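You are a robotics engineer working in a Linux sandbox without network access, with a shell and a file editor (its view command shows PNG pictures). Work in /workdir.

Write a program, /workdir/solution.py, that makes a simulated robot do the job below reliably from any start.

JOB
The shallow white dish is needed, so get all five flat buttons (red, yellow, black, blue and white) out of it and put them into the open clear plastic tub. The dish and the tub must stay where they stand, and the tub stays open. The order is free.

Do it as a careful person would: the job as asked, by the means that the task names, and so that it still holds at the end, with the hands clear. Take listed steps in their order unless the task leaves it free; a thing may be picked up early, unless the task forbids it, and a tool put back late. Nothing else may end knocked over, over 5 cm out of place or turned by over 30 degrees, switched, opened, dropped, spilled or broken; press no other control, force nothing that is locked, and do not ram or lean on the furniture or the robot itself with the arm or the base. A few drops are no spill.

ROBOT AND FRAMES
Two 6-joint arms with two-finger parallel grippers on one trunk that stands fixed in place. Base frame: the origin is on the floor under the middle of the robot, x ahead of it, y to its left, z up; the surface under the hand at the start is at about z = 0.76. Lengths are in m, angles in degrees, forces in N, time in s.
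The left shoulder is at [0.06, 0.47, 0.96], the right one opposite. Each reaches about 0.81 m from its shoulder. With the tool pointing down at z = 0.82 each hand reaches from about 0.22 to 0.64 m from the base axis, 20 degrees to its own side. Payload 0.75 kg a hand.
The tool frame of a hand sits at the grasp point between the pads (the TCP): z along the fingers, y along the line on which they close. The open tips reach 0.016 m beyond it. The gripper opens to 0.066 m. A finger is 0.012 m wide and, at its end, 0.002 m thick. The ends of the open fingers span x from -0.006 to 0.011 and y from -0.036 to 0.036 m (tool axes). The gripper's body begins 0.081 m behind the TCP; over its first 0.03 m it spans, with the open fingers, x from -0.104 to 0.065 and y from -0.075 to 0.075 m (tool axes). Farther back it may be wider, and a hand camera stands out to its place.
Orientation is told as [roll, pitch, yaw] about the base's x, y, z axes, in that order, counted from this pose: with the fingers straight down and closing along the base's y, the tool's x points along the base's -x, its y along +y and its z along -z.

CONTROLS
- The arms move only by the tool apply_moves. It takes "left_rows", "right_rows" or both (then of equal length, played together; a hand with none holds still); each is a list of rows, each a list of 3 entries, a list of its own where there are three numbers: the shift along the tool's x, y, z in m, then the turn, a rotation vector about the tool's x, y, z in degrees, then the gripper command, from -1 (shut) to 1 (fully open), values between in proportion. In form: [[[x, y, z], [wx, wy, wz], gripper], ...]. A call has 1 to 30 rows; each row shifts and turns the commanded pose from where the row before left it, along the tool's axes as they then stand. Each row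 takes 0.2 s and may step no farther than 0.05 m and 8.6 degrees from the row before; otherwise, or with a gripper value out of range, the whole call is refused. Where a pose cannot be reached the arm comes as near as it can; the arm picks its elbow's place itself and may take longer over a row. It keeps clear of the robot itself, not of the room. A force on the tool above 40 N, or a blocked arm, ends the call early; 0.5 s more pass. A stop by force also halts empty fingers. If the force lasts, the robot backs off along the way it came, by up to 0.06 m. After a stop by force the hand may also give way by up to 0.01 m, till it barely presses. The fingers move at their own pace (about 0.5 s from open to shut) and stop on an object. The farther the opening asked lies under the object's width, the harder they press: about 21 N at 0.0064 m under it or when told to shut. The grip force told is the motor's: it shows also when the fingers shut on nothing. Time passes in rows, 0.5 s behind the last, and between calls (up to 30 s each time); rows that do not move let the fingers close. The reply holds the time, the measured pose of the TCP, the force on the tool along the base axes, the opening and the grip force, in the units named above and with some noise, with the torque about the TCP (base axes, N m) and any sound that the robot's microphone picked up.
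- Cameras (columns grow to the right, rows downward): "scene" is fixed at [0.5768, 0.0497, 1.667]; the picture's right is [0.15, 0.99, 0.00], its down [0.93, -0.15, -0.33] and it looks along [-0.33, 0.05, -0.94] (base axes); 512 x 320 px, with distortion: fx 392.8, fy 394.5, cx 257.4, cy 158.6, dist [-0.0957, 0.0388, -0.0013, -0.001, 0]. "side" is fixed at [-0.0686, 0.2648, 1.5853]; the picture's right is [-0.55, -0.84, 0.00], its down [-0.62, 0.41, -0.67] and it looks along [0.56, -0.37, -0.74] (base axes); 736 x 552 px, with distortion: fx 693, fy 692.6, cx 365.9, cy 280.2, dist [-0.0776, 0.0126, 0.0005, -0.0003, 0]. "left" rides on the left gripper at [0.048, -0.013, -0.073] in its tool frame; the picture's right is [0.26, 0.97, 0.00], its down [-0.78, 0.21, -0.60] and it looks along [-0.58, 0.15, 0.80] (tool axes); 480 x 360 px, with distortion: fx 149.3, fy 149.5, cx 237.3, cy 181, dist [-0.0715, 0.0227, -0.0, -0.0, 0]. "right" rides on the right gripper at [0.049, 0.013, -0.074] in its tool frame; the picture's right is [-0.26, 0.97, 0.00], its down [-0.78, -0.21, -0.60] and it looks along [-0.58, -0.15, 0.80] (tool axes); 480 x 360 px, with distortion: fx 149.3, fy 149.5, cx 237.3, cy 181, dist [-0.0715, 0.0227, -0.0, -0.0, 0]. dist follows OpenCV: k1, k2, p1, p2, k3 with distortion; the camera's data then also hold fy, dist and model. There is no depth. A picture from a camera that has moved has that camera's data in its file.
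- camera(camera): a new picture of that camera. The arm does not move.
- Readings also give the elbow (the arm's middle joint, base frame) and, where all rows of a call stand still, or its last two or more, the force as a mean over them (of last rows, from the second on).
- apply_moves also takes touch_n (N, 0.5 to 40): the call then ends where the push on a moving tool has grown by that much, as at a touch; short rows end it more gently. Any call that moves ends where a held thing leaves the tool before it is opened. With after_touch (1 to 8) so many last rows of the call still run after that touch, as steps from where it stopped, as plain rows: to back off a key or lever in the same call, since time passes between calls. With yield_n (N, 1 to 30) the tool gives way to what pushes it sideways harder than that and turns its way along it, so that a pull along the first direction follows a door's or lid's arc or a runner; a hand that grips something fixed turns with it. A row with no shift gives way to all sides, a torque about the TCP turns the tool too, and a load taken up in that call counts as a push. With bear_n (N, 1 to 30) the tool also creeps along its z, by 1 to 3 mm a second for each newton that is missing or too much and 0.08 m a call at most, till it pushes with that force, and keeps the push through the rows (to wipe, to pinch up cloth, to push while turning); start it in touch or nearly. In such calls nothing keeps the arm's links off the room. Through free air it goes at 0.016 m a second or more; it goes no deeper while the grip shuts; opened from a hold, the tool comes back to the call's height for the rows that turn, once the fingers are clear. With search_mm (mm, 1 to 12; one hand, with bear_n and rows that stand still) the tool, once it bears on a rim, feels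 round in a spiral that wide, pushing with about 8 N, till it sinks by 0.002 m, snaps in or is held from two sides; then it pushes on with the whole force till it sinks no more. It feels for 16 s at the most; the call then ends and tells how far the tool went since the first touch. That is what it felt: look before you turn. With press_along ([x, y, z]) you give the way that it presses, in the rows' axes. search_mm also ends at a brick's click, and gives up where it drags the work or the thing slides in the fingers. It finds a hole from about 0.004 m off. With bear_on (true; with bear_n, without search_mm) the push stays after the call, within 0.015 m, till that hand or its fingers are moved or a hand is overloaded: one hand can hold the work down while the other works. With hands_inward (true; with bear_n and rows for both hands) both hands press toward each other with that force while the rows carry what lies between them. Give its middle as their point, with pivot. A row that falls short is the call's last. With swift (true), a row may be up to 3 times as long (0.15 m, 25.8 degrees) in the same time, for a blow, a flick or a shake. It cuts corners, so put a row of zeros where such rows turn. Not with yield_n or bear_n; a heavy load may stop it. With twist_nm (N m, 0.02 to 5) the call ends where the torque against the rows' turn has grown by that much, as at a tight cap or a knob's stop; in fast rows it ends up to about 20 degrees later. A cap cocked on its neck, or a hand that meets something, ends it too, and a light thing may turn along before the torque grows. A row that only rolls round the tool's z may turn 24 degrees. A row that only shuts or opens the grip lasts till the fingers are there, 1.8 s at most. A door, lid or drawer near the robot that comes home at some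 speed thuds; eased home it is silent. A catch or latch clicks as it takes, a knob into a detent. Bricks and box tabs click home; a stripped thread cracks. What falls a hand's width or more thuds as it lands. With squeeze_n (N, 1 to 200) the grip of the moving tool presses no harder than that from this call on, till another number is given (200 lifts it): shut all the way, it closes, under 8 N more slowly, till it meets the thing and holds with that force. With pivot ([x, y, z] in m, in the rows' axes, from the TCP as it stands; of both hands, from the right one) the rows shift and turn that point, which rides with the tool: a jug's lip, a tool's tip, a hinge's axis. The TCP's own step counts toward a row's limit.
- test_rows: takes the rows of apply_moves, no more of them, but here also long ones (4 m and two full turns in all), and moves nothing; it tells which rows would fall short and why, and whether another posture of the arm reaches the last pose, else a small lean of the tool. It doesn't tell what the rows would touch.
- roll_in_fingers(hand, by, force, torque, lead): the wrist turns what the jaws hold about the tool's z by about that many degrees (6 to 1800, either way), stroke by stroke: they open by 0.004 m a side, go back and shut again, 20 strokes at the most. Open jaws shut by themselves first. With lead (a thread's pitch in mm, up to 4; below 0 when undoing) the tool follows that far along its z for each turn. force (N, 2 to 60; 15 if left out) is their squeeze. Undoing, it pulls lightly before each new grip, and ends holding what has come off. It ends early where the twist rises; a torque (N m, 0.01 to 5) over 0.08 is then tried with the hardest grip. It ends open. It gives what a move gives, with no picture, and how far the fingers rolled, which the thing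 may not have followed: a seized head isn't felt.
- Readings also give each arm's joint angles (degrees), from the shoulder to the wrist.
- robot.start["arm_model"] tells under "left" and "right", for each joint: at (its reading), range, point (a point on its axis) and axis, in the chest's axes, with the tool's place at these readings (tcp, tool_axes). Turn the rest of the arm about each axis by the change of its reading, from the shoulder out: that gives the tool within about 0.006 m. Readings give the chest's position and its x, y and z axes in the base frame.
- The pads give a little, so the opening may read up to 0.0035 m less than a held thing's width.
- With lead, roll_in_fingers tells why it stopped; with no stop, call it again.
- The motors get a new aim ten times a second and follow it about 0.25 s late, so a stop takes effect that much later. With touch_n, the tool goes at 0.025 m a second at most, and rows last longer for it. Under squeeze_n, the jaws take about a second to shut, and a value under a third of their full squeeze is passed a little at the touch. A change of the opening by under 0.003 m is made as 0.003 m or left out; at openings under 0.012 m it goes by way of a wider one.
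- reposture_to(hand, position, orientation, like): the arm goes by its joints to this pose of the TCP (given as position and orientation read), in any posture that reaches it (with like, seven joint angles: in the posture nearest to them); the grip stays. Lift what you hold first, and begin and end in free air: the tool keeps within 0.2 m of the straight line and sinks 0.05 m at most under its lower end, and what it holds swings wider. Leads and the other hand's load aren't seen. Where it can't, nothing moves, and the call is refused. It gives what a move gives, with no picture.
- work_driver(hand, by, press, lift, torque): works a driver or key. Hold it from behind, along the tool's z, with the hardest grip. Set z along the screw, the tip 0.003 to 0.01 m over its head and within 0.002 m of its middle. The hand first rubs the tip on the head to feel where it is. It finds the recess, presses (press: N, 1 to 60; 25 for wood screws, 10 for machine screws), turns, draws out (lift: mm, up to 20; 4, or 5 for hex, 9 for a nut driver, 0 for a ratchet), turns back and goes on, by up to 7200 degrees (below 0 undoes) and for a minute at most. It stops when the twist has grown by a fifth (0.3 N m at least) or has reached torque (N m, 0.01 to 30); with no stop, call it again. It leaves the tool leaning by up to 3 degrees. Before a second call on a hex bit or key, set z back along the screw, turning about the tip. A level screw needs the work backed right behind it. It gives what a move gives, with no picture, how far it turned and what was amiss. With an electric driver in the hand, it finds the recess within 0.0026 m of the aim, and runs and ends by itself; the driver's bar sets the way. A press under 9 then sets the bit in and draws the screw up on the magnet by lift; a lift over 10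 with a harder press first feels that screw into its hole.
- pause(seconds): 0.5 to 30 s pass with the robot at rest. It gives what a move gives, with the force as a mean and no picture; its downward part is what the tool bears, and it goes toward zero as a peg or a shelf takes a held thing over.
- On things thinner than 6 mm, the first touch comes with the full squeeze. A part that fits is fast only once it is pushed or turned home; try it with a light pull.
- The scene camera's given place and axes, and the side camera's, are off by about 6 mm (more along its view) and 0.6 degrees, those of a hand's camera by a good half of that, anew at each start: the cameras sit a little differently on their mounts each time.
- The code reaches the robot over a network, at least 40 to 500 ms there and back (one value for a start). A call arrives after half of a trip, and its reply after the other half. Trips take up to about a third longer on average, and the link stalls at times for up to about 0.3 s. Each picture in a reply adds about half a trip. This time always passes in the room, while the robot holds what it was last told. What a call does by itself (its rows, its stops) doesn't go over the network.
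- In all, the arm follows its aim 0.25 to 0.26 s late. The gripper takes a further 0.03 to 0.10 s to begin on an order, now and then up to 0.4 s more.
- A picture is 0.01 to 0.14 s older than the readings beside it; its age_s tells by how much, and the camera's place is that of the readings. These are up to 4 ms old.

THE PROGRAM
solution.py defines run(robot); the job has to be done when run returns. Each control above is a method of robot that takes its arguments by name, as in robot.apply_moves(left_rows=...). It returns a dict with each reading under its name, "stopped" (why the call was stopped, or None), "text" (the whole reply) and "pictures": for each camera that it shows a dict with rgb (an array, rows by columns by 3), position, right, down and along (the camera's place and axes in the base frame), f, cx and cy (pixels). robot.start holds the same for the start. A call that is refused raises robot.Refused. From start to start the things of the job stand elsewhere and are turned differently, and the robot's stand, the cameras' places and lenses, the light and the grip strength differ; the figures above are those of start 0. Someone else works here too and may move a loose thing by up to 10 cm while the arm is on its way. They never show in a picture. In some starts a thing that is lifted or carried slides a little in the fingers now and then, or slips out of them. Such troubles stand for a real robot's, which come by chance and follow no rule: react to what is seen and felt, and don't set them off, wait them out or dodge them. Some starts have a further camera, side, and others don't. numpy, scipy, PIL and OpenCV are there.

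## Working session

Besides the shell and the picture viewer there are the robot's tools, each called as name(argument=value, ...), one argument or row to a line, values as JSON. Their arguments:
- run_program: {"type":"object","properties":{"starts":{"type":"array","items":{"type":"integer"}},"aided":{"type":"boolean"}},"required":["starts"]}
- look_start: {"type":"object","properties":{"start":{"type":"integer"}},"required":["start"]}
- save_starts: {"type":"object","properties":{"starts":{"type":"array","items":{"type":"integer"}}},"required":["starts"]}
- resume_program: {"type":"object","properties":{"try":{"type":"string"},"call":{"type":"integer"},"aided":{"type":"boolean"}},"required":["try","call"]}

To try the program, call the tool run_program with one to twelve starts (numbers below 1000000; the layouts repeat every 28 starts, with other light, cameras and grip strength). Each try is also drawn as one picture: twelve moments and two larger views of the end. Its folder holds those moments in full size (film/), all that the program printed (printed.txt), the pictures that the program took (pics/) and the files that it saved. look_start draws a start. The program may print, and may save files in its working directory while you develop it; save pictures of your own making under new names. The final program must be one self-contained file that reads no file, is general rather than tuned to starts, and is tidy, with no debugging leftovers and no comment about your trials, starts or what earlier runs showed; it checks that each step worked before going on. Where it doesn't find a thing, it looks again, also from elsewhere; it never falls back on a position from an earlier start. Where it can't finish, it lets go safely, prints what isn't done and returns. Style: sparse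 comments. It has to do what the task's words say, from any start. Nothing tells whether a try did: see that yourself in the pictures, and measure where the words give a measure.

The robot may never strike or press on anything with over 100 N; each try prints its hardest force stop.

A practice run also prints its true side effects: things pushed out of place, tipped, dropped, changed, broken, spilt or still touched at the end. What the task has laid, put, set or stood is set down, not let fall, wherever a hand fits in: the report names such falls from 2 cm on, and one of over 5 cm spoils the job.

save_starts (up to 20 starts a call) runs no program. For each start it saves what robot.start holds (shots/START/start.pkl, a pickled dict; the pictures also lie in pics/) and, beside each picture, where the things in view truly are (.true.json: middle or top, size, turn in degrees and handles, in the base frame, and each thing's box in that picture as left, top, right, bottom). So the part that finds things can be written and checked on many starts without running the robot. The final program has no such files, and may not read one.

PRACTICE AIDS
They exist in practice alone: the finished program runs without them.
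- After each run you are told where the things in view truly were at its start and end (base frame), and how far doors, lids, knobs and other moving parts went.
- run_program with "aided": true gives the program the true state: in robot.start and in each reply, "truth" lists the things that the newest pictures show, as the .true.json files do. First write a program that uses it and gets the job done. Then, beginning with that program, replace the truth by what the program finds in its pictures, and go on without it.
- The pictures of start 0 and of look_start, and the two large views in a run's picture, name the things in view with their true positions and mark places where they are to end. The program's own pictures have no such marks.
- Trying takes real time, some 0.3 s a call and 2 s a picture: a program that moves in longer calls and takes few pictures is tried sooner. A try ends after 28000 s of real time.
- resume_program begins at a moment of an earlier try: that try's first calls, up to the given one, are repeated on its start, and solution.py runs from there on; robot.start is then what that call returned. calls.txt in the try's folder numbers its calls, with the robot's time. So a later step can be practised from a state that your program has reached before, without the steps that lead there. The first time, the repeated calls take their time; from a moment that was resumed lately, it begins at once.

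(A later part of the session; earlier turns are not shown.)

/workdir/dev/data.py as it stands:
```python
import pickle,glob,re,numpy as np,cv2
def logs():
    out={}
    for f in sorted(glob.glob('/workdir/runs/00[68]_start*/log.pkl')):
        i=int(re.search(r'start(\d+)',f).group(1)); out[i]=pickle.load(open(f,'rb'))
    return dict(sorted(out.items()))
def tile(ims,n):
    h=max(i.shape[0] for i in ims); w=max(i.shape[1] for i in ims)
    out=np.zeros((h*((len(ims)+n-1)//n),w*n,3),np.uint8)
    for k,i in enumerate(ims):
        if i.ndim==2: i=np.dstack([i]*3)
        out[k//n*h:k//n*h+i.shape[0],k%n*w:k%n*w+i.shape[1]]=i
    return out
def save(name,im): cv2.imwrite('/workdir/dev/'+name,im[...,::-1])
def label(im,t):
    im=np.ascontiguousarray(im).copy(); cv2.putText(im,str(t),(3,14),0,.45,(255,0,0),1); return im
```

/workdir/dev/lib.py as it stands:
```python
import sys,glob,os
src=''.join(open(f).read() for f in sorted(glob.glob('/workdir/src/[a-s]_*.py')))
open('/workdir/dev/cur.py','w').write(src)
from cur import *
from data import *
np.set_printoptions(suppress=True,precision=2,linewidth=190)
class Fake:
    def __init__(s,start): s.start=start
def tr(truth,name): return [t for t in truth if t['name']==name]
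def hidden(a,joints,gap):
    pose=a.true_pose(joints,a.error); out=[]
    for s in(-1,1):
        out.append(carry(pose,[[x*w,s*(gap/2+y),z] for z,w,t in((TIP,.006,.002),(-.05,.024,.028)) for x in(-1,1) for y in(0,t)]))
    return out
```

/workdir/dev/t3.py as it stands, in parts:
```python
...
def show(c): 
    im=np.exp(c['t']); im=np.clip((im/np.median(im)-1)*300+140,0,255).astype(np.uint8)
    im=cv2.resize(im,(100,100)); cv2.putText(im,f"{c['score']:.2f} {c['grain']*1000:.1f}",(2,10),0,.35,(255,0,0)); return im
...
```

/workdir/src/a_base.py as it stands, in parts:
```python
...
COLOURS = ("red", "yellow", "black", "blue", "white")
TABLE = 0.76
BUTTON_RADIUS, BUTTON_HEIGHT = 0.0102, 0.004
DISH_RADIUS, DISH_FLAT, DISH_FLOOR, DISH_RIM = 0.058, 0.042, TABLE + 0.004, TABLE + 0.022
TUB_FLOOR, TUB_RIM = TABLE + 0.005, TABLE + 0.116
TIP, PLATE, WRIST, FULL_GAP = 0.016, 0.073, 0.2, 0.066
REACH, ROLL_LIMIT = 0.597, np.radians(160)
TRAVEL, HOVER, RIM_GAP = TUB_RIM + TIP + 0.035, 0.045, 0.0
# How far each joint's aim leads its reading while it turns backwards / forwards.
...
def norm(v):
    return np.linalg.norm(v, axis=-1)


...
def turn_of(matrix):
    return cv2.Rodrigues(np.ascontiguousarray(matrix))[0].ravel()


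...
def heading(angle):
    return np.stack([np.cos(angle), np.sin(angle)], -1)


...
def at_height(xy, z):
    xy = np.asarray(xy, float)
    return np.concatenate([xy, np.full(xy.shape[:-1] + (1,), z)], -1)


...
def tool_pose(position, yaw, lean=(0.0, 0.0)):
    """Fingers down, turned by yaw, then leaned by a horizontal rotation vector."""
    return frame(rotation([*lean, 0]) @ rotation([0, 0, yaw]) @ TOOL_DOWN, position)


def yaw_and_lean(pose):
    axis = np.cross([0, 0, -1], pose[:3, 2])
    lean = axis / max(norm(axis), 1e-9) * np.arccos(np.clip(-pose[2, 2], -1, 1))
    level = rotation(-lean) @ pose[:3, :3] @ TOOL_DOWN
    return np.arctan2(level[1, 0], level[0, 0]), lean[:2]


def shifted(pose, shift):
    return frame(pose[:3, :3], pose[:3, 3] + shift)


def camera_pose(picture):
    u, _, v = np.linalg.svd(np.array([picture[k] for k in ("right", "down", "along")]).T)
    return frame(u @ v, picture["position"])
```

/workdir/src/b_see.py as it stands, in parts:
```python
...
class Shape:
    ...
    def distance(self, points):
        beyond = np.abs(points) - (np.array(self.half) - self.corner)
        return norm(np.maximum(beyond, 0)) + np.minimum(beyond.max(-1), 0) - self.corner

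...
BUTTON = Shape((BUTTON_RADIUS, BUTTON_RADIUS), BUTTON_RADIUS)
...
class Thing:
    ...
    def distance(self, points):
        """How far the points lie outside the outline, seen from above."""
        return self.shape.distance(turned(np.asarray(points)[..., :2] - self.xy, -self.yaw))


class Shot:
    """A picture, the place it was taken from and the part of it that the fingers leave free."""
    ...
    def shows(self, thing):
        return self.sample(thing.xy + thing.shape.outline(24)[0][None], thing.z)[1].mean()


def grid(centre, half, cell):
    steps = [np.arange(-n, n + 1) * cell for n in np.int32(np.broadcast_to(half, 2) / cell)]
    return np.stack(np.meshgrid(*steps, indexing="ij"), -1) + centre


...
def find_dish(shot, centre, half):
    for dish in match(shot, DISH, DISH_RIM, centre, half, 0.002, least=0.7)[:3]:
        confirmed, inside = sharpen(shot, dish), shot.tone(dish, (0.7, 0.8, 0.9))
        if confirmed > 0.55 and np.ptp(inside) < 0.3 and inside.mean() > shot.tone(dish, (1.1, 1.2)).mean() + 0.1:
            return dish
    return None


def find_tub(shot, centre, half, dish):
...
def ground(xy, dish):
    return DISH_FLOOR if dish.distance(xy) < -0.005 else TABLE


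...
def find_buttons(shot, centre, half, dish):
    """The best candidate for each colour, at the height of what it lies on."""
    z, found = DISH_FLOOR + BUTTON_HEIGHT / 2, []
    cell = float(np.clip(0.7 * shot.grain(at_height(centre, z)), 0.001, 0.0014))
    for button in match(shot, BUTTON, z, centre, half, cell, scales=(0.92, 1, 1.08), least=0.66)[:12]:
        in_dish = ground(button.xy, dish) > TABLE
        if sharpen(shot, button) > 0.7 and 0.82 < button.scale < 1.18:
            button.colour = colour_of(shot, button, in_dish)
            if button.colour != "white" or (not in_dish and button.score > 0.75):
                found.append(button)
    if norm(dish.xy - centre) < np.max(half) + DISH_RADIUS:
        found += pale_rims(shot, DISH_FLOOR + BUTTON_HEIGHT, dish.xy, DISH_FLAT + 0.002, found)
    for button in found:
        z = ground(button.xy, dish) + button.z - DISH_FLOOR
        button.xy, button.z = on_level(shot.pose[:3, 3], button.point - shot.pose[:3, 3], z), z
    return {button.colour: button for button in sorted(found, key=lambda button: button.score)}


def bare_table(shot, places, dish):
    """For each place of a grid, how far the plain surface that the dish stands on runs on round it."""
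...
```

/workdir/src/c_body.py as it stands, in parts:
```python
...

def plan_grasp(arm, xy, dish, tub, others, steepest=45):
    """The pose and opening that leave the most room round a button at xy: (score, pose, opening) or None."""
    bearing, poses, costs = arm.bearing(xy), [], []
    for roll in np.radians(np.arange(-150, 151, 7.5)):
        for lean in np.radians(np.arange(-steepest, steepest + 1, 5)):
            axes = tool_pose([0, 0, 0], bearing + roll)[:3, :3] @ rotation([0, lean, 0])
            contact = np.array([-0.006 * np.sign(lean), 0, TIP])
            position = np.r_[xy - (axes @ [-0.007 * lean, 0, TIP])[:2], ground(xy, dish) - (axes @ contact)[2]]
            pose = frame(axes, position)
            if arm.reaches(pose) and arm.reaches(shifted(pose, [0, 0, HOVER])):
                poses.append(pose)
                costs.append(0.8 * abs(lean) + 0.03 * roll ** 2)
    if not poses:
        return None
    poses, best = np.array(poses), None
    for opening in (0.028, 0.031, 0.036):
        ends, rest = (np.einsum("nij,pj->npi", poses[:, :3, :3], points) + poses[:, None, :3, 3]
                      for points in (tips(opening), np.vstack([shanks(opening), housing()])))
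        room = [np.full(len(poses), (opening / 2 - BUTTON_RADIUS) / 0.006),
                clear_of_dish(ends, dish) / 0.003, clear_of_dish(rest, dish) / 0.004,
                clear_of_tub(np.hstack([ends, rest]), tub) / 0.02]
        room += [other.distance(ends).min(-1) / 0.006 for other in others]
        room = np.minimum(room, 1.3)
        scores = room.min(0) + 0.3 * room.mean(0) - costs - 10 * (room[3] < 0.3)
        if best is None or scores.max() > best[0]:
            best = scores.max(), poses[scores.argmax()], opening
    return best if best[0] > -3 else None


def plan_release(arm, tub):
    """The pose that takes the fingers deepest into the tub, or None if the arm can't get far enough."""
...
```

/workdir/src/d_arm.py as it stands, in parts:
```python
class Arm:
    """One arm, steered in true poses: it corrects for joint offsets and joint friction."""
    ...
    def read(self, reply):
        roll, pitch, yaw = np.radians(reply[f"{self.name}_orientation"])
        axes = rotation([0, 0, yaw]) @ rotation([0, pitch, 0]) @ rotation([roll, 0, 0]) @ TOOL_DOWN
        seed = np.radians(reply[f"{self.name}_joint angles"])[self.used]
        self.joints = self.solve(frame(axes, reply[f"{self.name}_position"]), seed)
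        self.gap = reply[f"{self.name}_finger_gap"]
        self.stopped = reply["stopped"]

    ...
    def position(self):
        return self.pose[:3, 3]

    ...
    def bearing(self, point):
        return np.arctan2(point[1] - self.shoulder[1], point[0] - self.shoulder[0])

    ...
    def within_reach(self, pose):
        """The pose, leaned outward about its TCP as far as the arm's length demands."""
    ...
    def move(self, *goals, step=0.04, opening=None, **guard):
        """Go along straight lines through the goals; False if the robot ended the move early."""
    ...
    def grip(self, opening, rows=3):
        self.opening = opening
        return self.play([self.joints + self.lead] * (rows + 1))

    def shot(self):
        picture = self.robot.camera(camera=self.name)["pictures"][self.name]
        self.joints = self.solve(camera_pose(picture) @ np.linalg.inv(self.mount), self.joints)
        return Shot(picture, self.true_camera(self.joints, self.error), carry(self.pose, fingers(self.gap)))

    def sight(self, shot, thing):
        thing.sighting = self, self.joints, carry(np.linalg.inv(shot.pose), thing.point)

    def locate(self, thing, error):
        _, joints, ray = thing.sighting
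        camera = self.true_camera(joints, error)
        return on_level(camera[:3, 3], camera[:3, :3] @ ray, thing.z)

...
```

```bash
cd /workdir; python - <<'E'
s=open('src/c_body.py').read()
s=s.replace('''    bearing, poses, costs = arm.bearing(xy), [], []
    for roll in np.radians(np.arange(-150, 151, 7.5)):
''','''    now, poses, costs = arm.pose, [], []
    for yaw in np.radians(np.arange(0, 360, 7.5)):
''').replace("tool_pose([0, 0, 0], bearing + roll)","tool_pose([0, 0, 0], yaw)")
s=s.replace("costs.append(0.8 * abs(lean) + 0.03 * roll ** 2)","costs.append(1.2 * abs(lean) + 0.03 * arm.roll(pose) ** 2 - 0.2 * lined_up(now, pose))")
s=s.replace("(opening / 2 - BUTTON_RADIUS) / 0.006","0.55 + (opening / 2 - BUTTON_RADIUS) / 0.012")
s=s.replace("def plan_grasp(","""def lined_up(pose, other):
    return norm(turn_of(pose[:3, :3].T @ other[:3, :3])) < np.radians(5) and norm(pose[:2, 3] - other[:2, 3]) < 0.012


def plan_grasp(""")
open('src/c_body.py','w').write(s)
s=open('src/b_see.py').read()
s=s.replace('"""The best candidate for each colour, at the height of what it lies on."""','"""Buttons near the centre, each at the height of what it lies on, the surest last."""')
s=s.replace("return {button.colour: button for button in sorted(found, key=lambda button: button.score)}","return sorted(found, key=lambda button: button.score)")
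open('src/b_see.py','w').write(s)
s=open('src/d_arm.py').read()
s=s.replace('''    def shot(self):''','''    def travel(self, goal, opening=None):
        """Go to the goal over the top of the tub, and feel the way where the hand sinks below its rim."""
        if not lined_up(self.pose, goal):
            above = [shifted(pose, [0, 0, max(TRAVEL - pose[2, 3], 0)]) for pose in (self.pose, goal)]
            if not self.move(*above, opening=opening):
                return False
        if goal[2, 3] < min(self.position[2], TRAVEL) - 0.005:
            return self.move(goal, step=0.02, opening=opening, touch_n=12)
        return norm(goal[:3, 3] - self.position) < 0.01 and goal[2, 3] >= TRAVEL or self.move(goal, opening=opening)

    def touch_down(self, goal):
        """Sink to a pose in which the fingertips stand on the ground; False if there is none."""
        for _ in range(4):
            lined = shifted(goal, [0, 0, min(0.005, self.position[2] - goal[2, 3])])
            if self.move(lined, shifted(goal, [0, 0, -0.012]), step=0.004, touch_n=3):
                return False
            if self.position[2] - goal[2, 3] < (0.003 if self.touches else 0.008):
                return True
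        return False

    def shot(self):''')
open('src/d_arm.py','w').write(s)
E
cat > src/e_job.py <<'E'


class Job:
    def __init__(self, robot):
        self.robot = robot
        self.arms = [Arm(robot, "right"), Arm(robot, "left")]
        self.cameras = [name for name in ("scene", "side") if name in robot.start["pictures"]]
        self.dish = self.tub = self.overview = None
        self.lying, self.done = {}, set()

    def park(self):
        for arm in self.arms:
            goal = tool_pose([0.28, 0.40 * arm.side, 1.0], 0)
            if not lined_up(arm.pose, goal):
                arm.travel(goal)

    def fixed_shot(self, camera):
        picture = self.robot.camera(camera=camera)["pictures"][camera]
        return Shot(picture, camera_pose(picture))

    def survey(self):
        """Find the dish and the tub afresh, with the hands out of the way."""
        self.park()
        dish = tub = None
        for camera in self.cameras:
            shot = self.fixed_shot(camera)
            if camera == "scene":
                self.overview = shot
            dish = dish or find_dish(shot, *WORKSPACE)
            tub = tub or (dish and find_tub(shot, *WORKSPACE, dish))
            if tub:
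                self.dish, self.tub = dish, tub
                return True
        return False

    def in_tub(self, thing):
        return self.tub.distance(thing.xy) < -0.013

    def look(self, arm, centre, half=0.06):
        """Note the buttons that the hand's camera shows round the centre."""
        shot = arm.shot()
        if arm.position[2] > TUB_RIM and self.dish.distance(centre) < 0.02:
            self.dish = find_dish(shot, self.dish.xy, 0.12) or self.dish
        seen = {b.colour: b for b in find_buttons(shot, centre, half, self.dish) if not self.in_tub(b)}
        matches = len(arm.matches)
        for colour, button in seen.items():
            before = self.lying.get(colour)
            if shot.shows(button) > 0.95:
                arm.sight(shot, button)
                if before and before.sighting[:1] == (arm,) and norm(before.xy - button.xy) < 0.025:
                    arm.matches.append((before, button))
        for colour, button in list(self.lying.items()):
            if (np.abs(button.xy - centre) < half - 0.015).all() and shot.shows(button) > 0.95:
                del self.lying[colour]
        self.lying.update(seen)
        if arm.calibrated and len(arm.matches) > matches:
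            self.refit(arm)
        return seen

    def refit(self, arm):
        arm.calibrate()
        for button in self.lying.values():
            if button.sighting[:1] == (arm,):
                button.xy = arm.locate(button, arm.error)

    def view(self, arm, xy, roll=0.0, height=TRAVEL, opening=0.031):
        return arm.travel(arm.within_reach(tool_pose(at_height(xy, height), arm.bearing(xy) + roll)), opening)

    def calibrate(self, arm, xy):
        """Look at the same buttons from several sides to learn how the hand and its camera truly lie."""
        rounds = []
        for roll, aside in ((0, 0), (-1.1, 0.03), (1.1, -0.03), (0, 0)):
            self.view(arm, xy + aside * heading(arm.bearing(xy) + np.pi / 2), roll)
            rounds.append(self.look(arm, xy, 0.07))
        first, last = rounds[0], rounds[-1]
        drift = [norm(first[colour].xy - last[colour].xy) for colour in first if colour in last]
        if not drift or np.median(drift) > 0.004 or len(arm.matches) < 3:
            arm.matches.clear()
            return False
        self.refit(arm)
        arm.calibrated = True
        return True

    def plan(self, arm, button):
        others = [other for other in self.lying.values() if other is not button]
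        return plan_grasp(arm, button.xy, self.dish, self.tub, others)

    def pick(self, arm, colour):
        """True once the hand holds the button clear of the ground."""
        height = None
        for _ in range(8):
            plan = self.plan(arm, self.lying[colour])
            if plan is None:
                return False
            _, pose, opening = plan
            miss = norm(pose[:2, 3] - arm.position[:2])
            if height == LOW and miss < 0.0025 and lined_up(arm.pose, pose) and abs(opening - arm.gap) < 0.002:
                break
            height = LOW if height and lined_up(arm.pose, pose) else HOVER
            if not arm.travel(shifted(pose, [0, 0, height]), opening):
                return False
            if colour not in self.look(arm, self.lying[colour].xy):
                return False
        else:
            return False
        floor = ground(self.lying[colour].xy, self.dish)
        if not arm.touch_down(pose):
            return False
        touch = arm.joints, arm.gap, floor
        for button in self.lying.values():
            button.sighting = ()
        arm.grip(0)
        if arm.holds():
            arm.move(shifted(arm.pose, [0, 0, HOVER]), step=0.015)
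        if not arm.holds():
            arm.grip(opening)
            return False
        del self.lying[colour]
        arm.touches.append(touch)
        arm.calibrate()
        return True

    def deliver(self, arm, colour):
        for _ in range(5):
            pose = plan_release(arm, self.tub)
            if pose is None:
                return False
            aimed = lined_up(arm.pose, pose) and norm(pose[:2, 3] - arm.position[:2]) < 0.005
            if aimed:
                break
            arm.travel(shifted(pose, [0, 0, TRAVEL - pose[2, 3]]))
            if not arm.holds():
                return False
            self.tub = find_tub(arm.shot(), self.tub.xy, 0.12, self.dish) or self.tub
        arm.move(pose, step=0.02, touch_n=6)
        if not arm.holds():
            return False
        arm.grip(0.029)
        arm.move(shifted(arm.pose, [0, 0, TRAVEL - arm.position[2]]), step=0.025)
        self.done.add(colour)
        return True

    def handover_spot(self):
        """A bare spot of the table that both hands reach well."""
        places = grid(np.array([0.33, 0.0]), (0.16, 0.2), 0.002)
        room = np.minimum(bare_table(self.overview, places, self.dish), self.dish.distance(places))
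        for button in self.lying.values():
            room = np.minimum(room, button.distance(places))
        stretch = np.max([norm(places - arm.shoulder[:2]) for arm in self.arms], 0)
        score = (np.minimum(room / 0.04, 1) + np.minimum(self.tub.distance(places) / 0.11, 1)
                 - 8 * np.maximum(stretch - 0.575, 0) - 0.5 * stretch)
        score[(room < 0.022) | (self.tub.distance(places) < 0.06)] = -np.inf
        best = np.unravel_index(score.argmax(), score.shape)
        return places[best] if np.isfinite(score[best]) else None

    def set_down(self, arm, colour, xy):
        plan = plan_grasp(arm, xy, self.dish, self.tub, self.lying.values())
        if plan is None:
            return False
        _, pose, _ = plan
        if not (arm.travel(shifted(pose, [0, 0, LOW])) and arm.touch_down(pose) and arm.holds()):
            return False
        arm.grip(0.03)
        arm.move(shifted(arm.pose, [0, 0, HOVER]), step=0.015)
        self.lying[colour] = Thing(BUTTON, xy, ground(xy, self.dish), colour=colour)
        return colour in self.look(arm, xy)

    def choose_arm(self, xy):
        scores = {}
        for arm in self.arms:
            plan = plan_grasp(arm, xy, self.dish, self.tub, [])
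            if plan:
                direct = plan_release(arm, self.tub) is not None
                scores[arm] = plan[0] + direct * (0.25 if ground(xy, self.dish) > TABLE else 10)
        return max(scores, key=scores.get, default=None)

    def transfer(self, xy):
        arm = self.choose_arm(xy)
        if arm is None:
            return
        if not arm.calibrated:
            if not self.calibrate(arm, xy):
                return
        else:
            self.view(arm, xy)
            self.look(arm, xy)
        plans = {colour: self.plan(arm, button) for colour, button in self.lying.items() if norm(button.xy - xy) < 0.06}
        colour = max((colour for colour in plans if plans[colour]), key=lambda colour: plans[colour][0], default=None)
        if colour is None or not self.pick(arm, colour):
            return
        if plan_release(arm, self.tub) is not None:
            self.deliver(arm, colour)
        else:
            self.set_down(arm, colour, self.handover_spot())

    def run(self):
        for _ in range(16):
            if not self.survey() or len(self.done) == len(COLOURS):
                break
            loose = [button.xy for button in self.lying.values() if button.z < DISH_FLOOR]
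            self.transfer(loose[0] if loose else self.dish.xy)


def run(robot):
    Job(robot).run()
E
python - <<'E'
s=open('/workdir/src/a_base.py').read()
s=s.replace("TRAVEL, HOVER, RIM_GAP = TUB_RIM + TIP + 0.035, 0.045, 0.0","TRAVEL, HOVER, LOW, RIM_GAP = TUB_RIM + TIP + 0.035, 0.045, 0.013, 0.0\nWORKSPACE = np.array([0.4, 0.0]), (0.25, 0.42)")
open('/workdir/src/a_base.py','w').write(s)
s=open('/workdir/src/d_arm.py').read()
s=s.replace('''    def travel(self''','''    def holds(self):
        return self.opening == 0 and 0.014 < self.gap < 0.025

    def travel(self''')
open('/workdir/src/d_arm.py','w').write(s)
E
cat > src/t_debug.py <<'E'


import pickle, traceback
_LOG = open("log.txt", "w"); _SHOTS = []; _T = {}
def _p(*a): print(*a, file=_LOG, flush=True)
def _f(v, k=1000): return np.round(np.asarray(v, float) * k, 1).tolist()
def _wrap(cls, name, show):
    fn = getattr(cls, name)
    def inner(self, *a, **k):
        r = fn(self, *a, **k)
        _p(f"[{_T.get('t', 0):.0f} c{_T.get('n', 0)}] {name}", show(self, r, *a, **k))
        return r
    setattr(cls, name, inner)
class _Robot:
    def __init__(s, r): s.r = r; s.start = r.start
    def apply_moves(s, **k):
        o = s.r.apply_moves(**k); _T['t'] = o['time']; _T['n'] = _T.get('n', 0) + 1; _T['o'] = o; return o
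    def camera(s, **k):
        o = s.r.camera(**k); _T['n'] = _T.get('n', 0) + 1; _T['pic'] = o['pictures'][k['camera']]; _T['truth'] = o.get('truth'); return o
_wrap(Arm, "move", lambda a, r, *g, **k: f"{a.name[0]} to {_f(g[-1][:3, 3])} yaw {np.degrees(yaw_and_lean(g[-1])[0]):.0f} lean {np.degrees(norm(yaw_and_lean(g[-1])[1])):.0f} err {_f(a.position - g[-1][:3, 3])} rot {_f(turn_of(a.pose[:3, :3] @ g[-1][:3, :3].T), 57.3)} gap {a.gap * 1000:.1f} F {_T['o'][a.name + '_force']} {k.get('touch_n', '')} {a.stopped or ''}")
_wrap(Arm, "grip", lambda a, r, *g, **k: f"{a.name[0]} gap {a.gap * 1000:.1f} at {_f(a.position)} {_T['o'][a.name + '_grasp_force']} {a.stopped or ''}")
_wrap(Arm, "calibrate", lambda a, r: f"{a.name[0]} n{len(a.matches)} j {_f(a.error[:6], 57.3)} s {_f(a.error[6:12])} {_f(a.error[12:], 57.3)} rms {np.sqrt(np.mean([(a.locate(x, a.error) - a.locate(y, a.error)) ** 2 for x, y in a.matches])) * 1000:.2f}")
def _shot(a, r):
    _SHOTS.append(dict(hand=a.name, joints=a.joints, gap=a.gap, error=a.error, pic=_T['pic'], truth=_T['truth'], n=_T['n'])); return len(_SHOTS) - 1
_wrap(Arm, "shot", _shot)
_wrap(Job, "look", lambda j, r, *a, **k: " ".join(f"{c}{_f(b.xy)}{b.score:.2f}" for c, b in r.items()))
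_wrap(Job, "survey", lambda j, r: f"{r} dish {j.dish and _f(j.dish.xy)} tub {j.tub and _f(j.tub.xy)} done {j.done}")
for _n in ("pick", "deliver", "set_down", "calibrate"):
    _wrap(Job, _n, lambda j, r, a, *b: f"==== {a.name} {b} -> {r} tub {_f(j.tub.xy)} {j.tub.score:.2f} {j.tub.scale:.3f}")
_run = run
def run(robot):
    try:
        _run(_Robot(robot))
    finally:
        pickle.dump(dict(start=robot.start, shots=_SHOTS), open("shots.pkl", "wb"))
E
cat > build.sh <<'E'
#!/bin/bash
cd /workdir; cat src/[a-s]_*.py > solution.py; for f in "$@"; do cat src/t_$f.py >> solution.py; done; python -m py_compile solution.py
E
chmod +x build.sh; ./build.sh debug
```

```text
(no output)
```

run_program(
  starts=[1,3],
  aided=true,
)

```text
start 1: the program crashed; ended at 87 s after 42 calls; force stops 0; side effects: none; picture: runs/009_start1/film.png
truly, at the start (base frame, m): button middle [0.43, 0.127, 0.766], turned -90.0 degrees; plastic tub middle [0.379, -0.107, 0.818], turned 132.0 degrees; button middle [0.408, 0.143, 0.766], turned -90.0 degrees; button middle [0.452, 0.143, 0.766], turned -90.0 degrees; button middle [0.416, 0.169, 0.766], turned -90.0 degrees; button middle [0.444, 0.169, 0.766], turned -90.0 degrees; button dish middle [0.43, 0.15, 0.772], turned -90.0 degrees; threaded needle middle [0.541, -0.003, 0.76], turned -9.0 degrees; sewing thread middle [0.585, -0.168, 0.76]
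truly, at the end (base frame, m): button middle [0.43, 0.127, 0.766], turned -90.0 degrees; plastic tub middle [0.379, -0.107, 0.818], turned 132.0 degrees; button middle [0.408, 0.143, 0.766], turned -90.0 degrees; button middle [0.452, 0.143, 0.766], turned -90.0 degrees; button middle [0.416, 0.169, 0.766], turned -90.0 degrees; button middle [0.444, 0.169, 0.766], turned -90.0 degrees; button dish middle [0.43, 0.15, 0.772], turned -90.0 degrees; threaded needle middle [0.541, -0.003, 0.76], turned -9.0 degrees; pair of shorts middle [0.667, 0.054, 0.766], its own corners [[0.589, 0.187, 0.761], [0.575, 0.191, 0.761], [0.605, -0.171, 0.762], [0.555, -0.047, 0.762]], 56% lying open; sewing thread middle [0.585, -0.168, 0.76]; wrist strap middle [0.576, -0.33, 0.762]; charging cable plug middle [0.625, -0.348, 0.763], turned -54.0 degrees; power bank middle [0.661, -0.415, 0.772], turned -101.0 degrees
lution.py", line 697, in pick
    if colour not in self.look(arm, self.lying[colour].xy):
                     ~~~~~~~~~^^^^^^^^^^^^^^^^^^^^^^^^^^^^
  File "solution.py", line 810, in inner
    r = fn(self, *a, **k)
  File "solution.py", line 652, in look
    self.refit(arm)
    ~~~~~~~~~~^^^^^
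  File "solution.py", line 656, in refit
    arm.calibrate()
    ~~~~~~~~~~~~~^^
  File "solution.py", line 810, in inner
    r = fn(self, *a, **k)
  File "solution.py", line 595, in calibrate
    self.error = pinned + least_squares(misses, (self.error - pinned) / ERROR_SPREAD, max_nfev=12).x * ERROR_SPREAD
                          ~~~~~~~~~~~~~^^^^^^^^^^^^^^^^^^^^^^^^^^^^^^^^^^^^^^^^^^^^^^^^^^^^^^^^^^^
    return func(*args, **kwargs)
    vector_fun = VectorFunction(
        fun_wrapped,
    ...<6 lines>...
        workers=workers
    )
    self._update_fun()
    ~~~~~~~~~~~~~~~~^^
    self.f = self.fun_wrapped(xp_copy(self.x))
             ~~~~~~~~~~~~~~~~^^^^^^^^^^^^^^^^^
    return np.atleast_1d(self.fun(x))
                         ~~~~~~~~^^^
    return self.f(x, *self.args, **self.kwargs)
           ~~~~~~^^^^^^^^^^^^^^^^^^^^^^^^^^^^^^
  File "solution.py", line 589, in misses
    apart = [(self.locate(a, error) - self.locate(b, error)) / 0.0007 for a, b in self.matches]
                                      ~~~~~~~~~~~^^^^^^^^^^
  File "solution.py", line 579, in locate
    _, joints, ray = thing.sighting
    ^^^^^^^^^^^^^^
ValueError: not enough values to unpack (expected 3, got 0)

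start 3: the program crashed; ended at 172 s after 71 calls; force stops 0; side effects: none; picture: runs/009_start3/film.png
truly, at the start (base frame, m): button middle [0.38, -0.023, 0.766], turned -90.0 degrees; plastic tub middle [0.318, -0.183, 0.818], turned -14.0 degrees; button middle [0.358, -0.007, 0.766], turned -90.0 degrees; button middle [0.402, -0.007, 0.766], turned -90.0 degrees; button middle [0.366, 0.019, 0.766], turned -90.0 degrees; button middle [0.394, 0.019, 0.766], turned -90.0 degrees; button dish middle [0.38, 0.0, 0.772], turned -90.0 degrees; threaded needle middle [0.49, -0.153, 0.76], turned -9.0 degrees; sewing thread middle [0.535, -0.318, 0.76]; pair of shorts middle [0.617, -0.096, 0.766], its own corners [[0.539, 0.037, 0.761], [0.525, 0.041, 0.761], [0.555, -0.321, 0.762], [0.505, -0.198, 0.762]], 56% lying open
truly, at the end (base frame, m): button middle [0.38, -0.023, 0.766], turned -90.0 degrees; plastic tub middle [0.318, -0.183, 0.818], turned -14.0 degrees; button middle [0.358, -0.007, 0.766], turned -90.0 degrees; button middle [0.402, -0.007, 0.766], turned -90.0 degrees; button middle [0.366, 0.019, 0.766], turned -90.0 degrees; button middle [0.394, 0.019, 0.766], turned -90.0 degrees; button dish middle [0.38, 0.0, 0.772], turned -90.0 degrees; threaded needle middle [0.49, -0.153, 0.76], turned -9.0 degrees; pair of shorts middle [0.617, -0.096, 0.766], its own corners [[0.539, 0.037, 0.761], [0.525, 0.041, 0.761], [0.555, -0.321, 0.762], [0.505, -0.198, 0.762]], 56% lying open; sewing thread middle [0.535, -0.318, 0.76]; handwritten list middle [0.644, 0.427, 0.76], its own corners [[0.517, 0.441, 0.76], [0.588, 0.312, 0.76], [0.772, 0.412, 0.76], [0.701, 0.542, 0.76]], 100% lying open
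xy)
    ~~~~~~~~~~~~~^^^^^^^^^^^^^^^^^^^^^^^^^^^^^^^^^^^^^
  File "solution.py", line 781, in transfer
    self.look(arm, xy)
    ~~~~~~~~~^^^^^^^^^
  File "solution.py", line 810, in inner
    r = fn(self, *a, **k)
  File "solution.py", line 652, in look
    self.refit(arm)
    ~~~~~~~~~~^^^^^
  File "solution.py", line 656, in refit
    arm.calibrate()
    ~~~~~~~~~~~~~^^
  File "solution.py", line 810, in inner
    r = fn(self, *a, **k)
  File "solution.py", line 595, in calibrate
    self.error = pinned + least_squares(misses, (self.error - pinned) / ERROR_SPREAD, max_nfev=12).x * ERROR_SPREAD
                          ~~~~~~~~~~~~~^^^^^^^^^^^^^^^^^^^^^^^^^^^^^^^^^^^^^^^^^^^^^^^^^^^^^^^^^^^
    return func(*args, **kwargs)
    vector_fun = VectorFunction(
        fun_wrapped,
    ...<6 lines>...
        workers=workers
    )
    self._update_fun()
    ~~~~~~~~~~~~~~~~^^
    self.f = self.fun_wrapped(xp_copy(self.x))
             ~~~~~~~~~~~~~~~~^^^^^^^^^^^^^^^^^
    return np.atleast_1d(self.fun(x))
                         ~~~~~~~~^^^
    return self.f(x, *self.args, **self.kwargs)
           ~~~~~~^^^^^^^^^^^^^^^^^^^^^^^^^^^^^^
  File "solution.py", line 589, in misses
    apart = [(self.locate(a, error) - self.locate(b, error)) / 0.0007 for a, b in self.matches]
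                                      ~~~~~~~~~~~^^^^^^^^^^
  File "solution.py", line 579, in locate
    _, joints, ray = thing.sighting
    ^^^^^^^^^^^^^^
ValueError: not enough values to unpack (expected 3, got 0)
```

```bash
cd /workdir; wc -l solution.py; cut -c1-230 runs/009_start1/log.txt; echo; cut -c1-200 runs/009_start3/log.txt | tail -42 | head -30
```

```text
835 solution.py
[3 c1] move r to [280.0, -400.0, 1000.0] yaw 0 lean 0 err [0.4, 0.8, 3.6] rot [1.4, -1.4, 0.2] gap 65.9 F [11.1, 4.6, 5.6]  
[5 c2] move l to [280.0, 400.0, 1000.0] yaw 0 lean 0 err [0.8, -0.4, 5.3] rot [-0.8, -1.5, 0.1] gap 65.9 F [11.3, -4.9, 5.8]  
[5 c3] survey True dish [430.0, 148.5] tub [382.2, -106.2] done set()
[10 c4] move l to [430.0, 148.5, 927.0] yaw -41 lean 0 err [-0.7, 1.2, 0.0] rot [0.0, -0.4, 0.1] gap 31.0 F [-16.3, 14.1, -3.7]  
[10 c5] shot 0
[10 c5] look white[448.7, 176.5]0.77 yellow[432.6, 136.2]0.95 blue[422.3, 179.2]0.97 black[456.4, 149.6]0.98 red[412.3, 153.4]0.99
[12 c6] move l to [449.7, 171.1, 927.0] yaw -100 lean 0 err [1.6, -0.5, -1.6] rot [0.1, 0.3, -0.2] gap 31.0 F [-18.3, 13.4, -2.7]  
[12 c7] shot 1
[12 c7] look white[449.0, 181.8]0.78 blue[423.5, 184.4]0.94 yellow[434.8, 142.1]0.95 black[456.7, 156.0]0.97 red[413.6, 159.8]0.97
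[17 c8] move l to [410.4, 125.8, 927.0] yaw 19 lean 0 err [0.2, -0.7, -0.5] rot [-0.5, -0.1, -0.1] gap 31.0 F [18.2, -16.5, 1.5]  
[17 c9] shot 2
[17 c9] look white[453.0, 171.1]0.67 yellow[437.0, 129.4]0.95 red[415.8, 147.3]0.97 blue[426.3, 173.0]0.97 black[460.8, 143.7]0.98
[20 c10] move l to [430.0, 148.5, 927.0] yaw -41 lean 0 err [1.8, 1.2, 0.7] rot [-0.2, -0.1, 0.2] gap 31.0 F [-11.0, 8.9, -4.4]  
[20 c11] shot 3
[20 c11] look white[448.4, 176.3]0.76 yellow[432.3, 136.5]0.94 black[456.3, 149.7]0.97 blue[422.2, 178.8]0.97 red[411.8, 153.6]0.99
[20 c11] calibrate l n15 j [-0.0, -0.0, -0.0, 4.0, -0.4, 1.4] s [0.0, -0.0, 0.1, -3.4, 2.1, -0.1] [-0.1, -0.2, -0.0] rms 0.33
[20 c11] calibrate ==== left (array([0.43004003, 0.1484688 ]),) -> True tub [382.2, -106.2] 0.81 0.978
[24 c12] move l to [437.5, 155.9, 927.0] yaw -38 lean 0 err [1.3, 0.1, 0.8] rot [-0.6, -0.1, 0.1] gap 36.0 F [5.1, -4.1, 3.5]  
[29 c13] move l to [437.5, 155.9, 825.0] yaw -38 lean 0 err [0.1, 2.4, 0.6] rot [0.4, -0.2, 0.3] gap 36.0 F [3.9, -2.3, 6.1] 12 
[29 c14] shot 4
[29 c14] calibrate l n18 j [-0.0, 0.0, 0.0, 3.9, -0.1, 1.6] s [0.0, -0.0, -0.5, -3.7, 2.1, 0.2] [-0.1, -0.2, -0.1] rms 0.31
[29 c14] look white[436.9, 158.2]0.69 blue[410.3, 159.2]0.95 red[401.5, 133.5]0.96
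[33 c15] move l to [436.9, 158.2, 793.0] yaw -38 lean 0 err [0.1, 2.6, -0.7] rot [-0.2, 0.2, 0.1] gap 36.0 F [3.5, -4.0, 4.8] 12 
[33 c16] shot 5
[33 c16] calibrate l n21 j [-0.0, 0.1, 0.0, 3.9, -0.1, 1.5] s [0.0, -0.0, -0.8, -3.7, 2.1, -0.4] [-0.1, -0.2, -0.1] rms 0.31
[33 c16] look white[436.5, 157.6]0.79 blue[410.1, 159.0]0.94 red[400.9, 133.1]0.96
[35 c17] move l to [436.5, 157.6, 793.0] yaw -38 lean 0 err [0.6, 3.0, -2.0] rot [-0.0, -0.0, 0.6] gap 36.0 F [8.6, -7.6, -5.5]  
[35 c18] shot 6
[35 c18] calibrate l n24 j [-0.0, 0.1, 0.0, 3.9, -0.1, 1.6] s [0.0, -0.0, -0.9, -3.7, 2.1, -0.5] [-0.1, -0.2, -0.1] rms 0.30
[35 c18] look white[436.6, 158.0]0.76 blue[410.2, 159.1]0.94 red[401.2, 133.4]0.97
[37 c19] move l to [436.6, 158.0, 793.0] yaw -38 lean 0 err [-1.5, 0.3, -1.5] rot [-0.0, -0.0, 0.2] gap 36.0 F [5.7, -3.6, -6.8]  
[37 c20] shot 7
[37 c20] calibrate l n27 j [-0.0, 0.1, 0.0, 3.9, -0.1, 1.5] s [0.0, -0.0, -0.9, -3.7, 2.1, -0.5] [-0.1, -0.2, -0.1] rms 0.28
[37 c20] look white[436.5, 158.1]0.74 blue[410.3, 159.1]0.95 red[401.0, 133.6]0.97
[39 c21] move l to [436.5, 158.1, 768.0] yaw -38 lean 0 err [-1.0, -1.4, 24.1] rot [-0.3, -0.2, -0.2] gap 36.0 F [2.0, -2.4, 0.3] 3 stopped in row 1 (left hand): the force on the tool changed by as much as was asked; the commanded
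[41 c22] move l to [436.5, 158.1, 768.0] yaw -38 lean 0 err [2.7, -2.1, 23.6] rot [-1.0, -1.1, 0.0] gap 36.0 F [3.7, -1.4, -2.3] 3 stopped in row 3 (left hand): the force on the tool changed by as much as was asked; the commanded 
[42 c23] move l to [436.5, 158.1, 768.0] yaw -38 lean 0 err [2.0, -1.6, 23.7] rot [-0.7, -0.9, 0.0] gap 36.0 F [-0.8, 1.1, -0.1] 3 stopped in row 2 (left hand): the force on the tool changed by as much as was asked; the commanded 
[43 c24] move l to [436.5, 158.1, 768.0] yaw -38 lean 0 err [3.4, -2.7, 25.6] rot [-0.8, -0.9, -0.0] gap 36.0 F [7.5, -5.5, 2.2] 3 stopped in row 2 (left hand): the force on the tool changed by as much as was asked; the commanded 
[43 c24] pick ==== left ('white',) -> False tub [382.2, -106.2] 0.81 0.978
[46 c25] move l to [280.0, 400.0, 1000.0] yaw 0 lean 0 err [-2.0, 2.3, 5.5] rot [-1.0, -1.9, 0.0] gap 36.0 F [12.5, -4.8, 4.0]  
[46 c26] survey True dish [430.1, 148.4] tub [382.2, -106.1] done set()
[51 c27] move l to [430.1, 148.4, 927.0] yaw -41 lean 0 err [-5.0, -0.5, -1.4] rot [0.3, 0.1, -0.0] gap 31.0 F [-16.4, 14.7, -3.1]  
[51 c28] shot 8
[51 c28] calibrate l n32 j [-0.0, 0.1, 0.0, 3.9, -0.1, 1.7] s [-0.0, -0.0, -0.9, -3.7, 2.2, -0.2] [-0.1, -0.2, -0.1] rms 0.29
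[51 c28] look white[436.2, 158.4]0.71 yellow[422.9, 117.3]0.95 blue[410.1, 159.6]0.97 red[401.3, 134.0]0.98 black[444.8, 132.5]0.98
[56 c29] move l to [401.3, 134.0, 927.0] yaw -75 lean 0 err [-0.5, -1.4, -0.0] rot [-0.5, -0.4, -0.3] gap 28.1 F [17.0, -16.6, 1.5]  
[62 c30] move l to [401.3, 134.0, 825.0] yaw -75 lean 0 err [-1.1, 0.4, 1.3] rot [0.0, -0.1, -0.1] gap 28.1 F [3.1, -2.4, 6.3] 12 
[62 c31] shot 9
[62 c31] calibrate l n35 j [-0.0, 0.1, 0.1, 4.0, -0.0, 1.8] s [-0.0, -0.0, -0.3, -2.5, 1.6, -0.6] [-0.1, -0.4, -0.1] rms 0.30
[62 c31] look white[434.8, 157.9]0.75 yellow[422.6, 116.5]0.92 blue[408.3, 159.0]0.95 red[399.4, 133.3]0.97
[65 c32] move l to [399.4, 133.3, 793.0] yaw -75 lean 0 err [-1.2, 2.4, -0.9] rot [-0.1, 0.2, -0.4] gap 28.1 F [3.6, -3.4, 6.5] 12 
[65 c33] shot 10
[65 c33] calibrate l n38 j [-0.0, 0.1, 0.1, 4.0, -0.0, 1.8] s [-0.0, -0.0, -0.3, -2.5, 1.6, -0.6] [-0.2, -0.4, -0.1] rms 0.29
[65 c33] look white[434.8, 158.2]0.75 blue[408.4, 159.0]0.92 red[399.6, 133.4]0.93
[68 c34] move l to [399.6, 133.4, 768.0] yaw -75 lean 0 err [-1.1, 1.9, 19.9] rot [-0.3, -0.0, -0.5] gap 28.1 F [3.5, -3.3, -2.1] 3 stopped in row 2 (left hand): the force on the tool changed by as much as was asked; the commanded
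[69 c35] grip l gap 0.0 at [397.8, 136.1, 787.9] 25.8 
[71 c36] grip l gap 28.1 at [397.8, 136.0, 788.0] 0.1 
[71 c36] pick ==== left ('red',) -> False tub [382.2, -106.1] 0.82 0.979
[75 c37] move l to [280.0, 400.0, 1000.0] yaw 0 lean 0 err [-0.2, 1.2, 8.5] rot [-0.7, -1.6, 0.3] gap 28.1 F [13.3, -4.4, 2.2]  
[75 c38] survey True dish [430.0, 148.4] tub [382.2, -106.2] done set()
[79 c39] move l to [430.0, 148.4, 927.0] yaw -41 lean 0 err [-2.1, 1.7, 1.3] rot [0.3, 0.2, 0.0] gap 31.0 F [-15.9, 14.6, -4.4]  
[79 c40] shot 11
[79 c40] look white[434.6, 158.2]0.76 yellow[422.3, 117.2]0.96 red[399.5, 133.9]0.98 blue[408.8, 159.2]0.98 black[443.4, 132.3]0.98
[86 c41] move l to [434.6, 158.2, 825.0] yaw -38 lean 0 err [-0.7, 0.4, -0.6] rot [-0.1, -0.2, 0.3] gap 28.1 F [4.6, -2.7, 5.8] 12 
[86 c42] shot 12

[105 c44] shot 9
[105 c44] calibrate r n41 j [0.0, 0.1, 0.2, 2.0, 0.4, -2.0] s [-0.0, 0.0, -0.5, 2.4, 0.2, 1.5] [-0.0, 0.1, -0.0] rms 0.37
[105 c44] look white[382.3, 23.8]0.69 yellow[371.9, -18.0]0.96 red[348.1, -2.2]0.97 blue[355.7, 23.7]0.98 black[392.1, -2.0]0.98
[110 c45] move r to [382.3, 23.8, 927.0] yaw -30 lean 0 err [-1.2, 1.0, -2.1] rot [3.5, -1.9, 0.2] gap 28.1 F [8.4, 13.2, -1.5]  
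[112 c46] move r to [382.3, 23.8, 825.0] yaw -30 lean 0 err [-2.0, 1.1, 90.5] rot [3.1, -1.7, -0.0] gap 28.1 F [2.2, 3.8, -2.8] 12 stopped in row 1 (right hand): the force on the tool changed by as mu
[112 c46] pick ==== right ('white',) -> False tub [317.1, -192.0] 0.84 0.987
[115 c47] move r to [280.0, -400.0, 1000.0] yaw 0 lean 0 err [-0.9, -1.8, 8.8] rot [2.0, -2.3, -0.1] gap 28.1 F [10.4, 5.5, 3.6]  
[115 c48] survey True dish [378.6, -12.1] tub [317.0, -192.0] done set()
[121 c49] move r to [378.6, -12.1, 927.0] yaw 55 lean 0 err [-3.5, 1.9, 2.2] rot [0.0, -0.7, 0.1] gap 31.1 F [-16.7, -25.2, -5.6]  
[121 c50] shot 10
[121 c50] calibrate r n46 j [0.0, 0.1, 0.2, 2.0, 0.4, -2.1] s [-0.0, -0.0, -0.4, 2.4, 0.1, 1.6] [-0.0, 0.0, -0.0] rms 0.35
[121 c50] look white[382.6, 24.4]0.69 blue[356.2, 23.9]0.96 yellow[371.9, -17.9]0.97 red[348.4, -2.2]0.98 black[392.3, -1.8]0.98
[126 c51] move r to [348.4, -2.2, 927.0] yaw 105 lean 0 err [-1.7, 1.4, -1.1] rot [-0.0, 0.1, 0.6] gap 28.1 F [15.6, 25.7, 1.7]  
[132 c52] move r to [348.4, -2.2, 825.0] yaw 105 lean 0 err [-1.2, 0.2, 1.4] rot [0.0, -0.3, 0.3] gap 28.1 F [2.8, 5.3, 5.9] 12 
[132 c53] shot 11
[132 c53] calibrate r n50 j [0.0, 0.1, 0.2, 1.9, 0.3, -2.1] s [-0.0, -0.0, -0.2, 2.5, 0.1, 1.6] [-0.0, 0.0, -0.0] rms 0.36
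[132 c53] look white[382.9, 23.1]0.54 blue[357.2, 24.0]0.95 yellow[372.3, -18.5]0.96 black[393.1, -1.6]0.96 red[349.3, -1.9]0.97
[136 c54] move r to [349.3, -1.9, 793.0] yaw 105 lean 0 err [-0.8, -2.3, -1.1] rot [-0.4, 0.4, 0.3] gap 28.1 F [-3.2, -4.0, 3.6] 12 
[136 c55] shot 12
[136 c55] calibrate r n53 j [0.0, 0.1, 0.2, 2.0, 0.2, -2.2] s [-0.0, -0.0, -0.3, 2.6, -0.0, 1.8] [-0.0, -0.0, -0.1] rms 0.37
[136 c55] look black[393.2, -1.2]0.92 yellow[372.3, -16.7]0.91 red[349.7, -1.4]0.94
[138 c56] move r to [349.7, -1.4, 793.0] yaw 105 lean 0 err [-0.5, -0.7, -1.4] rot [-0.3, 0.3, 0.4] gap 28.1 F [-11.6, -21.7, 1.3]  
[138 c57] shot 13
[138 c57] calibrate r n56 j [0.0, 0.1, 0.2, 2.0, 0.3, -2.2] s [-0.0, -0.0, -0.3, 2.5, -0.0, 1.9] [-0.0, -0.0, -0.1] rms 0.37
[138 c57] look black[392.9, -1.7]0.91 yellow[371.6, -17.3]0.95 red[349.6, -1.9]0.95
[141 c58] move r to [349.6, -1.9, 768.0] yaw 105 lean 0 err [-1.3, 0.1, 20.1] rot [-0.4, 0.4, 0.1] gap 28.1 F [-1.2, -1.6, -1.1] 3 stopped in row 2 (right hand): the force on the tool changed by as mu
[142 c59] move r to [349.6, -1.9, 768.0] yaw 105 lean 0 err [-1.4, 0.1, 17.8] rot [-0.1, 0.2, 0.0] gap 28.1 F [-0.3, 0.9, -0.3] 3 stopped in row 2 (right hand): the force on the tool changed by as muc
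[144 c60] grip r gap 0.0 at [349.6, -1.6, 785.4] 20.1 
[145 c61] grip r gap 28.1 at [350.2, -2.7, 784.4] 0.1 
[145 c61] pick ==== right ('red',) -> False tub [317.0, -192.0] 0.84 0.986
```

```bash
cd /workdir; wc -l src/*.py | cut -c1-40; python -c "
import pickle; s=pickle.load(open('shots/3/start.pkl','rb')); print(s['arm_model']['right']['range'],s['arm_model']['left']['range'])"; grep -n "move" runs/009_start3/log.txt | cut -c1-170 | head -24; sed -n 44,47p runs/009_start3/calls.txt | cut -c1-600; cd dev; python -c "
from lib import *
d=pickle.load(open('../runs/009_start3/shots.pkl','rb'))
for s in d['shots'][:11]: print(s['n'],np.degrees(s['joints']))"
```

```text
   91 src/a_base.py
  233 src/b_see.py
   84 src/c_body.py
  187 src/d_arm.py
  205 src/e_job.py
   43 src/t_collect.py
   35 src/t_debug.py
   25 src/t_fric.py
  903 total
[[-175.0, 175.0], [-104.0, 70.0], [0.0, 0.0], [2.0, 178.0], [-175.0, 175.0], [-105.0, 126.0], [-175.0, 175.0]] [[-175.0, 175.0], [-104.0, 70.0], [0.0, 0.0], [2.0, 178.0], [-175.0, 175.0], [-105.0, 126.0], [-175.0, 175.0]]
1:[2 c1] move r to [280.0, -400.0, 1000.0] yaw 0 lean 0 err [1.3, 1.0, 5.0] rot [0.9, -1.4, 0.1] gap 66.0 F [10.0, 4.4, 5.9]  
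2:[5 c2] move l to [280.0, 400.0, 1000.0] yaw 0 lean 0 err [-2.8, 0.8, 4.6] rot [-1.1, -1.1, -0.1] gap 66.0 F [10.8, -5.9, 6.6]  
4:[10 c4] move r to [378.6, -12.1, 927.0] yaw 55 lean 0 err [-2.4, 0.8, -1.7] rot [-0.3, -0.1, 0.3] gap 31.1 F [-16.1, -24.9, -4.8]  
7:[13 c6] move r to [354.0, 5.0, 927.0] yaw -5 lean 0 err [-1.1, 1.0, -0.6] rot [0.1, -0.0, 0.2] gap 31.1 F [-15.1, -26.0, -6.2]  
10:[18 c8] move r to [403.2, -29.2, 927.0] yaw 115 lean 0 err [-0.4, -1.0, -0.6] rot [-0.0, 0.1, 0.1] gap 31.1 F [-14.2, -16.5, -4.2]  
13:[21 c10] move r to [378.6, -12.1, 927.0] yaw 55 lean 0 err [-0.7, 2.2, -0.1] rot [-0.1, 0.2, 0.2] gap 31.1 F [0.3, -0.7, 1.7]  
18:[26 c12] move r to [385.4, 22.5, 927.0] yaw -30 lean 5 err [-0.4, 1.4, -4.7] rot [3.6, -2.3, 0.1] gap 36.1 F [-16.3, -21.5, -4.0]  
19:[27 c13] move r to [385.4, 22.5, 825.5] yaw -30 lean 5 err [-0.0, 2.3, 95.8] rot [4.0, -2.3, -0.1] gap 36.1 F [-14.9, -19.5, -6.5] 12 stopped in row 1 (right hand): th
21:[31 c14] move r to [280.0, -400.0, 1000.0] yaw 0 lean 0 err [-0.5, -0.4, 4.9] rot [1.4, -1.7, -0.2] gap 36.1 F [10.8, 4.9, 2.5]  
23:[36 c16] move r to [378.6, -12.1, 927.0] yaw 55 lean 0 err [-3.6, -1.7, -2.3] rot [-0.4, 0.2, -0.1] gap 31.1 F [-16.2, -24.1, -5.9]  
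27:[40 c18] move r to [357.7, 21.6, 927.0] yaw 38 lean 0 err [-1.0, 2.2, -0.2] rot [0.3, -0.2, 0.5] gap 28.1 F [5.2, 8.5, 5.4]  
28:[41 c19] move r to [357.7, 21.6, 825.0] yaw 38 lean 0 err [-1.2, 1.9, 93.4] rot [0.0, -0.1, 0.5] gap 28.1 F [-2.1, -4.5, -4.4] 12 stopped in row 2 (right hand): the fo
30:[44 c20] move r to [280.0, -400.0, 1000.0] yaw 0 lean 0 err [-3.6, -1.3, 4.7] rot [2.3, -2.0, -0.1] gap 28.1 F [10.5, 5.4, 2.8]  
32:[50 c22] move r to [378.6, -12.1, 927.0] yaw 55 lean 0 err [-4.5, -3.3, -4.8] rot [-0.4, -0.0, 0.0] gap 31.1 F [-15.8, -24.2, -5.4]  
36:[54 c24] move r to [350.2, -3.7, 927.0] yaw 105 lean 0 err [-0.7, 3.4, 0.7] rot [-0.0, -0.1, 0.0] gap 28.1 F [15.5, 24.0, 2.2]  
37:[60 c25] move r to [350.2, -3.7, 825.0] yaw 105 lean 0 err [-3.5, 0.7, 1.9] rot [0.4, -0.2, 0.3] gap 28.1 F [3.4, 5.4, 6.7] 12 
41:[63 c27] move r to [349.5, -1.6, 793.0] yaw 105 lean 0 err [-3.0, -2.0, 18.1] rot [-0.1, 0.3, 0.2] gap 28.1 F [0.3, -1.1, -3.0] 12 stopped in row 2 (right hand): the f
43:[67 c28] move r to [280.0, -400.0, 1000.0] yaw 0 lean 0 err [-0.5, 1.6, 11.0] rot [1.1, -1.6, -0.4] gap 28.1 F [10.9, 5.2, 2.9]  
44:[68 c29] move r to [280.0, -400.0, 1000.0] yaw 0 lean 0 err [-3.0, -0.5, 3.5] rot [0.3, -0.3, -0.0] gap 28.1 F [0.7, 1.5, 7.2]  
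46:[74 c31] move r to [378.5, -12.1, 927.0] yaw 55 lean 0 err [1.6, -1.4, -6.9] rot [-0.6, 0.5, -0.1] gap 31.1 F [-18.1, -25.2, -5.1]  
50:[79 c33] move r to [349.3, -1.1, 927.0] yaw 105 lean 0 err [-0.9, -0.8, -7.8] rot [-0.8, 0.2, 0.1] gap 28.1 F [17.1, 27.5, 2.8]  
51:[81 c34] move r to [349.3, -1.1, 825.0] yaw 105 lean 0 err [-1.4, -1.3, 79.5] rot [-0.7, 0.2, 0.3] gap 28.1 F [-0.7, -2.8, -1.1] 12 stopped in row 1 (right hand): the 
53:[85 c35] move r to [280.0, -400.0, 1000.0] yaw 0 lean 0 err [-1.0, 0.8, 5.9] rot [1.4, -1.4, -0.1] gap 28.1 F [10.0, 5.1, 3.0]  
55:[91 c37] move r to [378.6, -12.1, 927.0] yaw 55 lean 0 err [0.3, -4.5, -0.3] rot [-0.3, -0.1, 0.1] gap 31.1 F [-16.6, -24.3, -5.8]  
44 104.9 s camera
45 110.5 s apply_moves
46 111.7 s apply_moves
47 115.2 s apply_moves
5 [55.55 46.15 43.82 -0.3  90.18 -0.04]
7 [58.37 46.72 42.56  0.07 90.62 62.91]
9 [ 52.03  46.09  43.83  -0.09  90.08 -63.16]
11 [55.35 46.89 42.18 -0.01 91.13 -0.08]
17 [55.42 45.38 44.98 -1.76 89.33  2.48]
23 [55.46 44.83 46.45 -1.93 88.29  2.28]
26 [ 58.41  47.18  60.54  -1.78  70.99 -44.86]
32 [54.94 47.01 42.81 -1.97 90.35  1.88]
38 [55.01 45.24 44.83 -2.31 89.6   1.54]
44 [55.22 46.05 43.82 -2.68 89.44  2.37]
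50 [55.77 45.49 43.81 -2.59 89.57  2.44]
```

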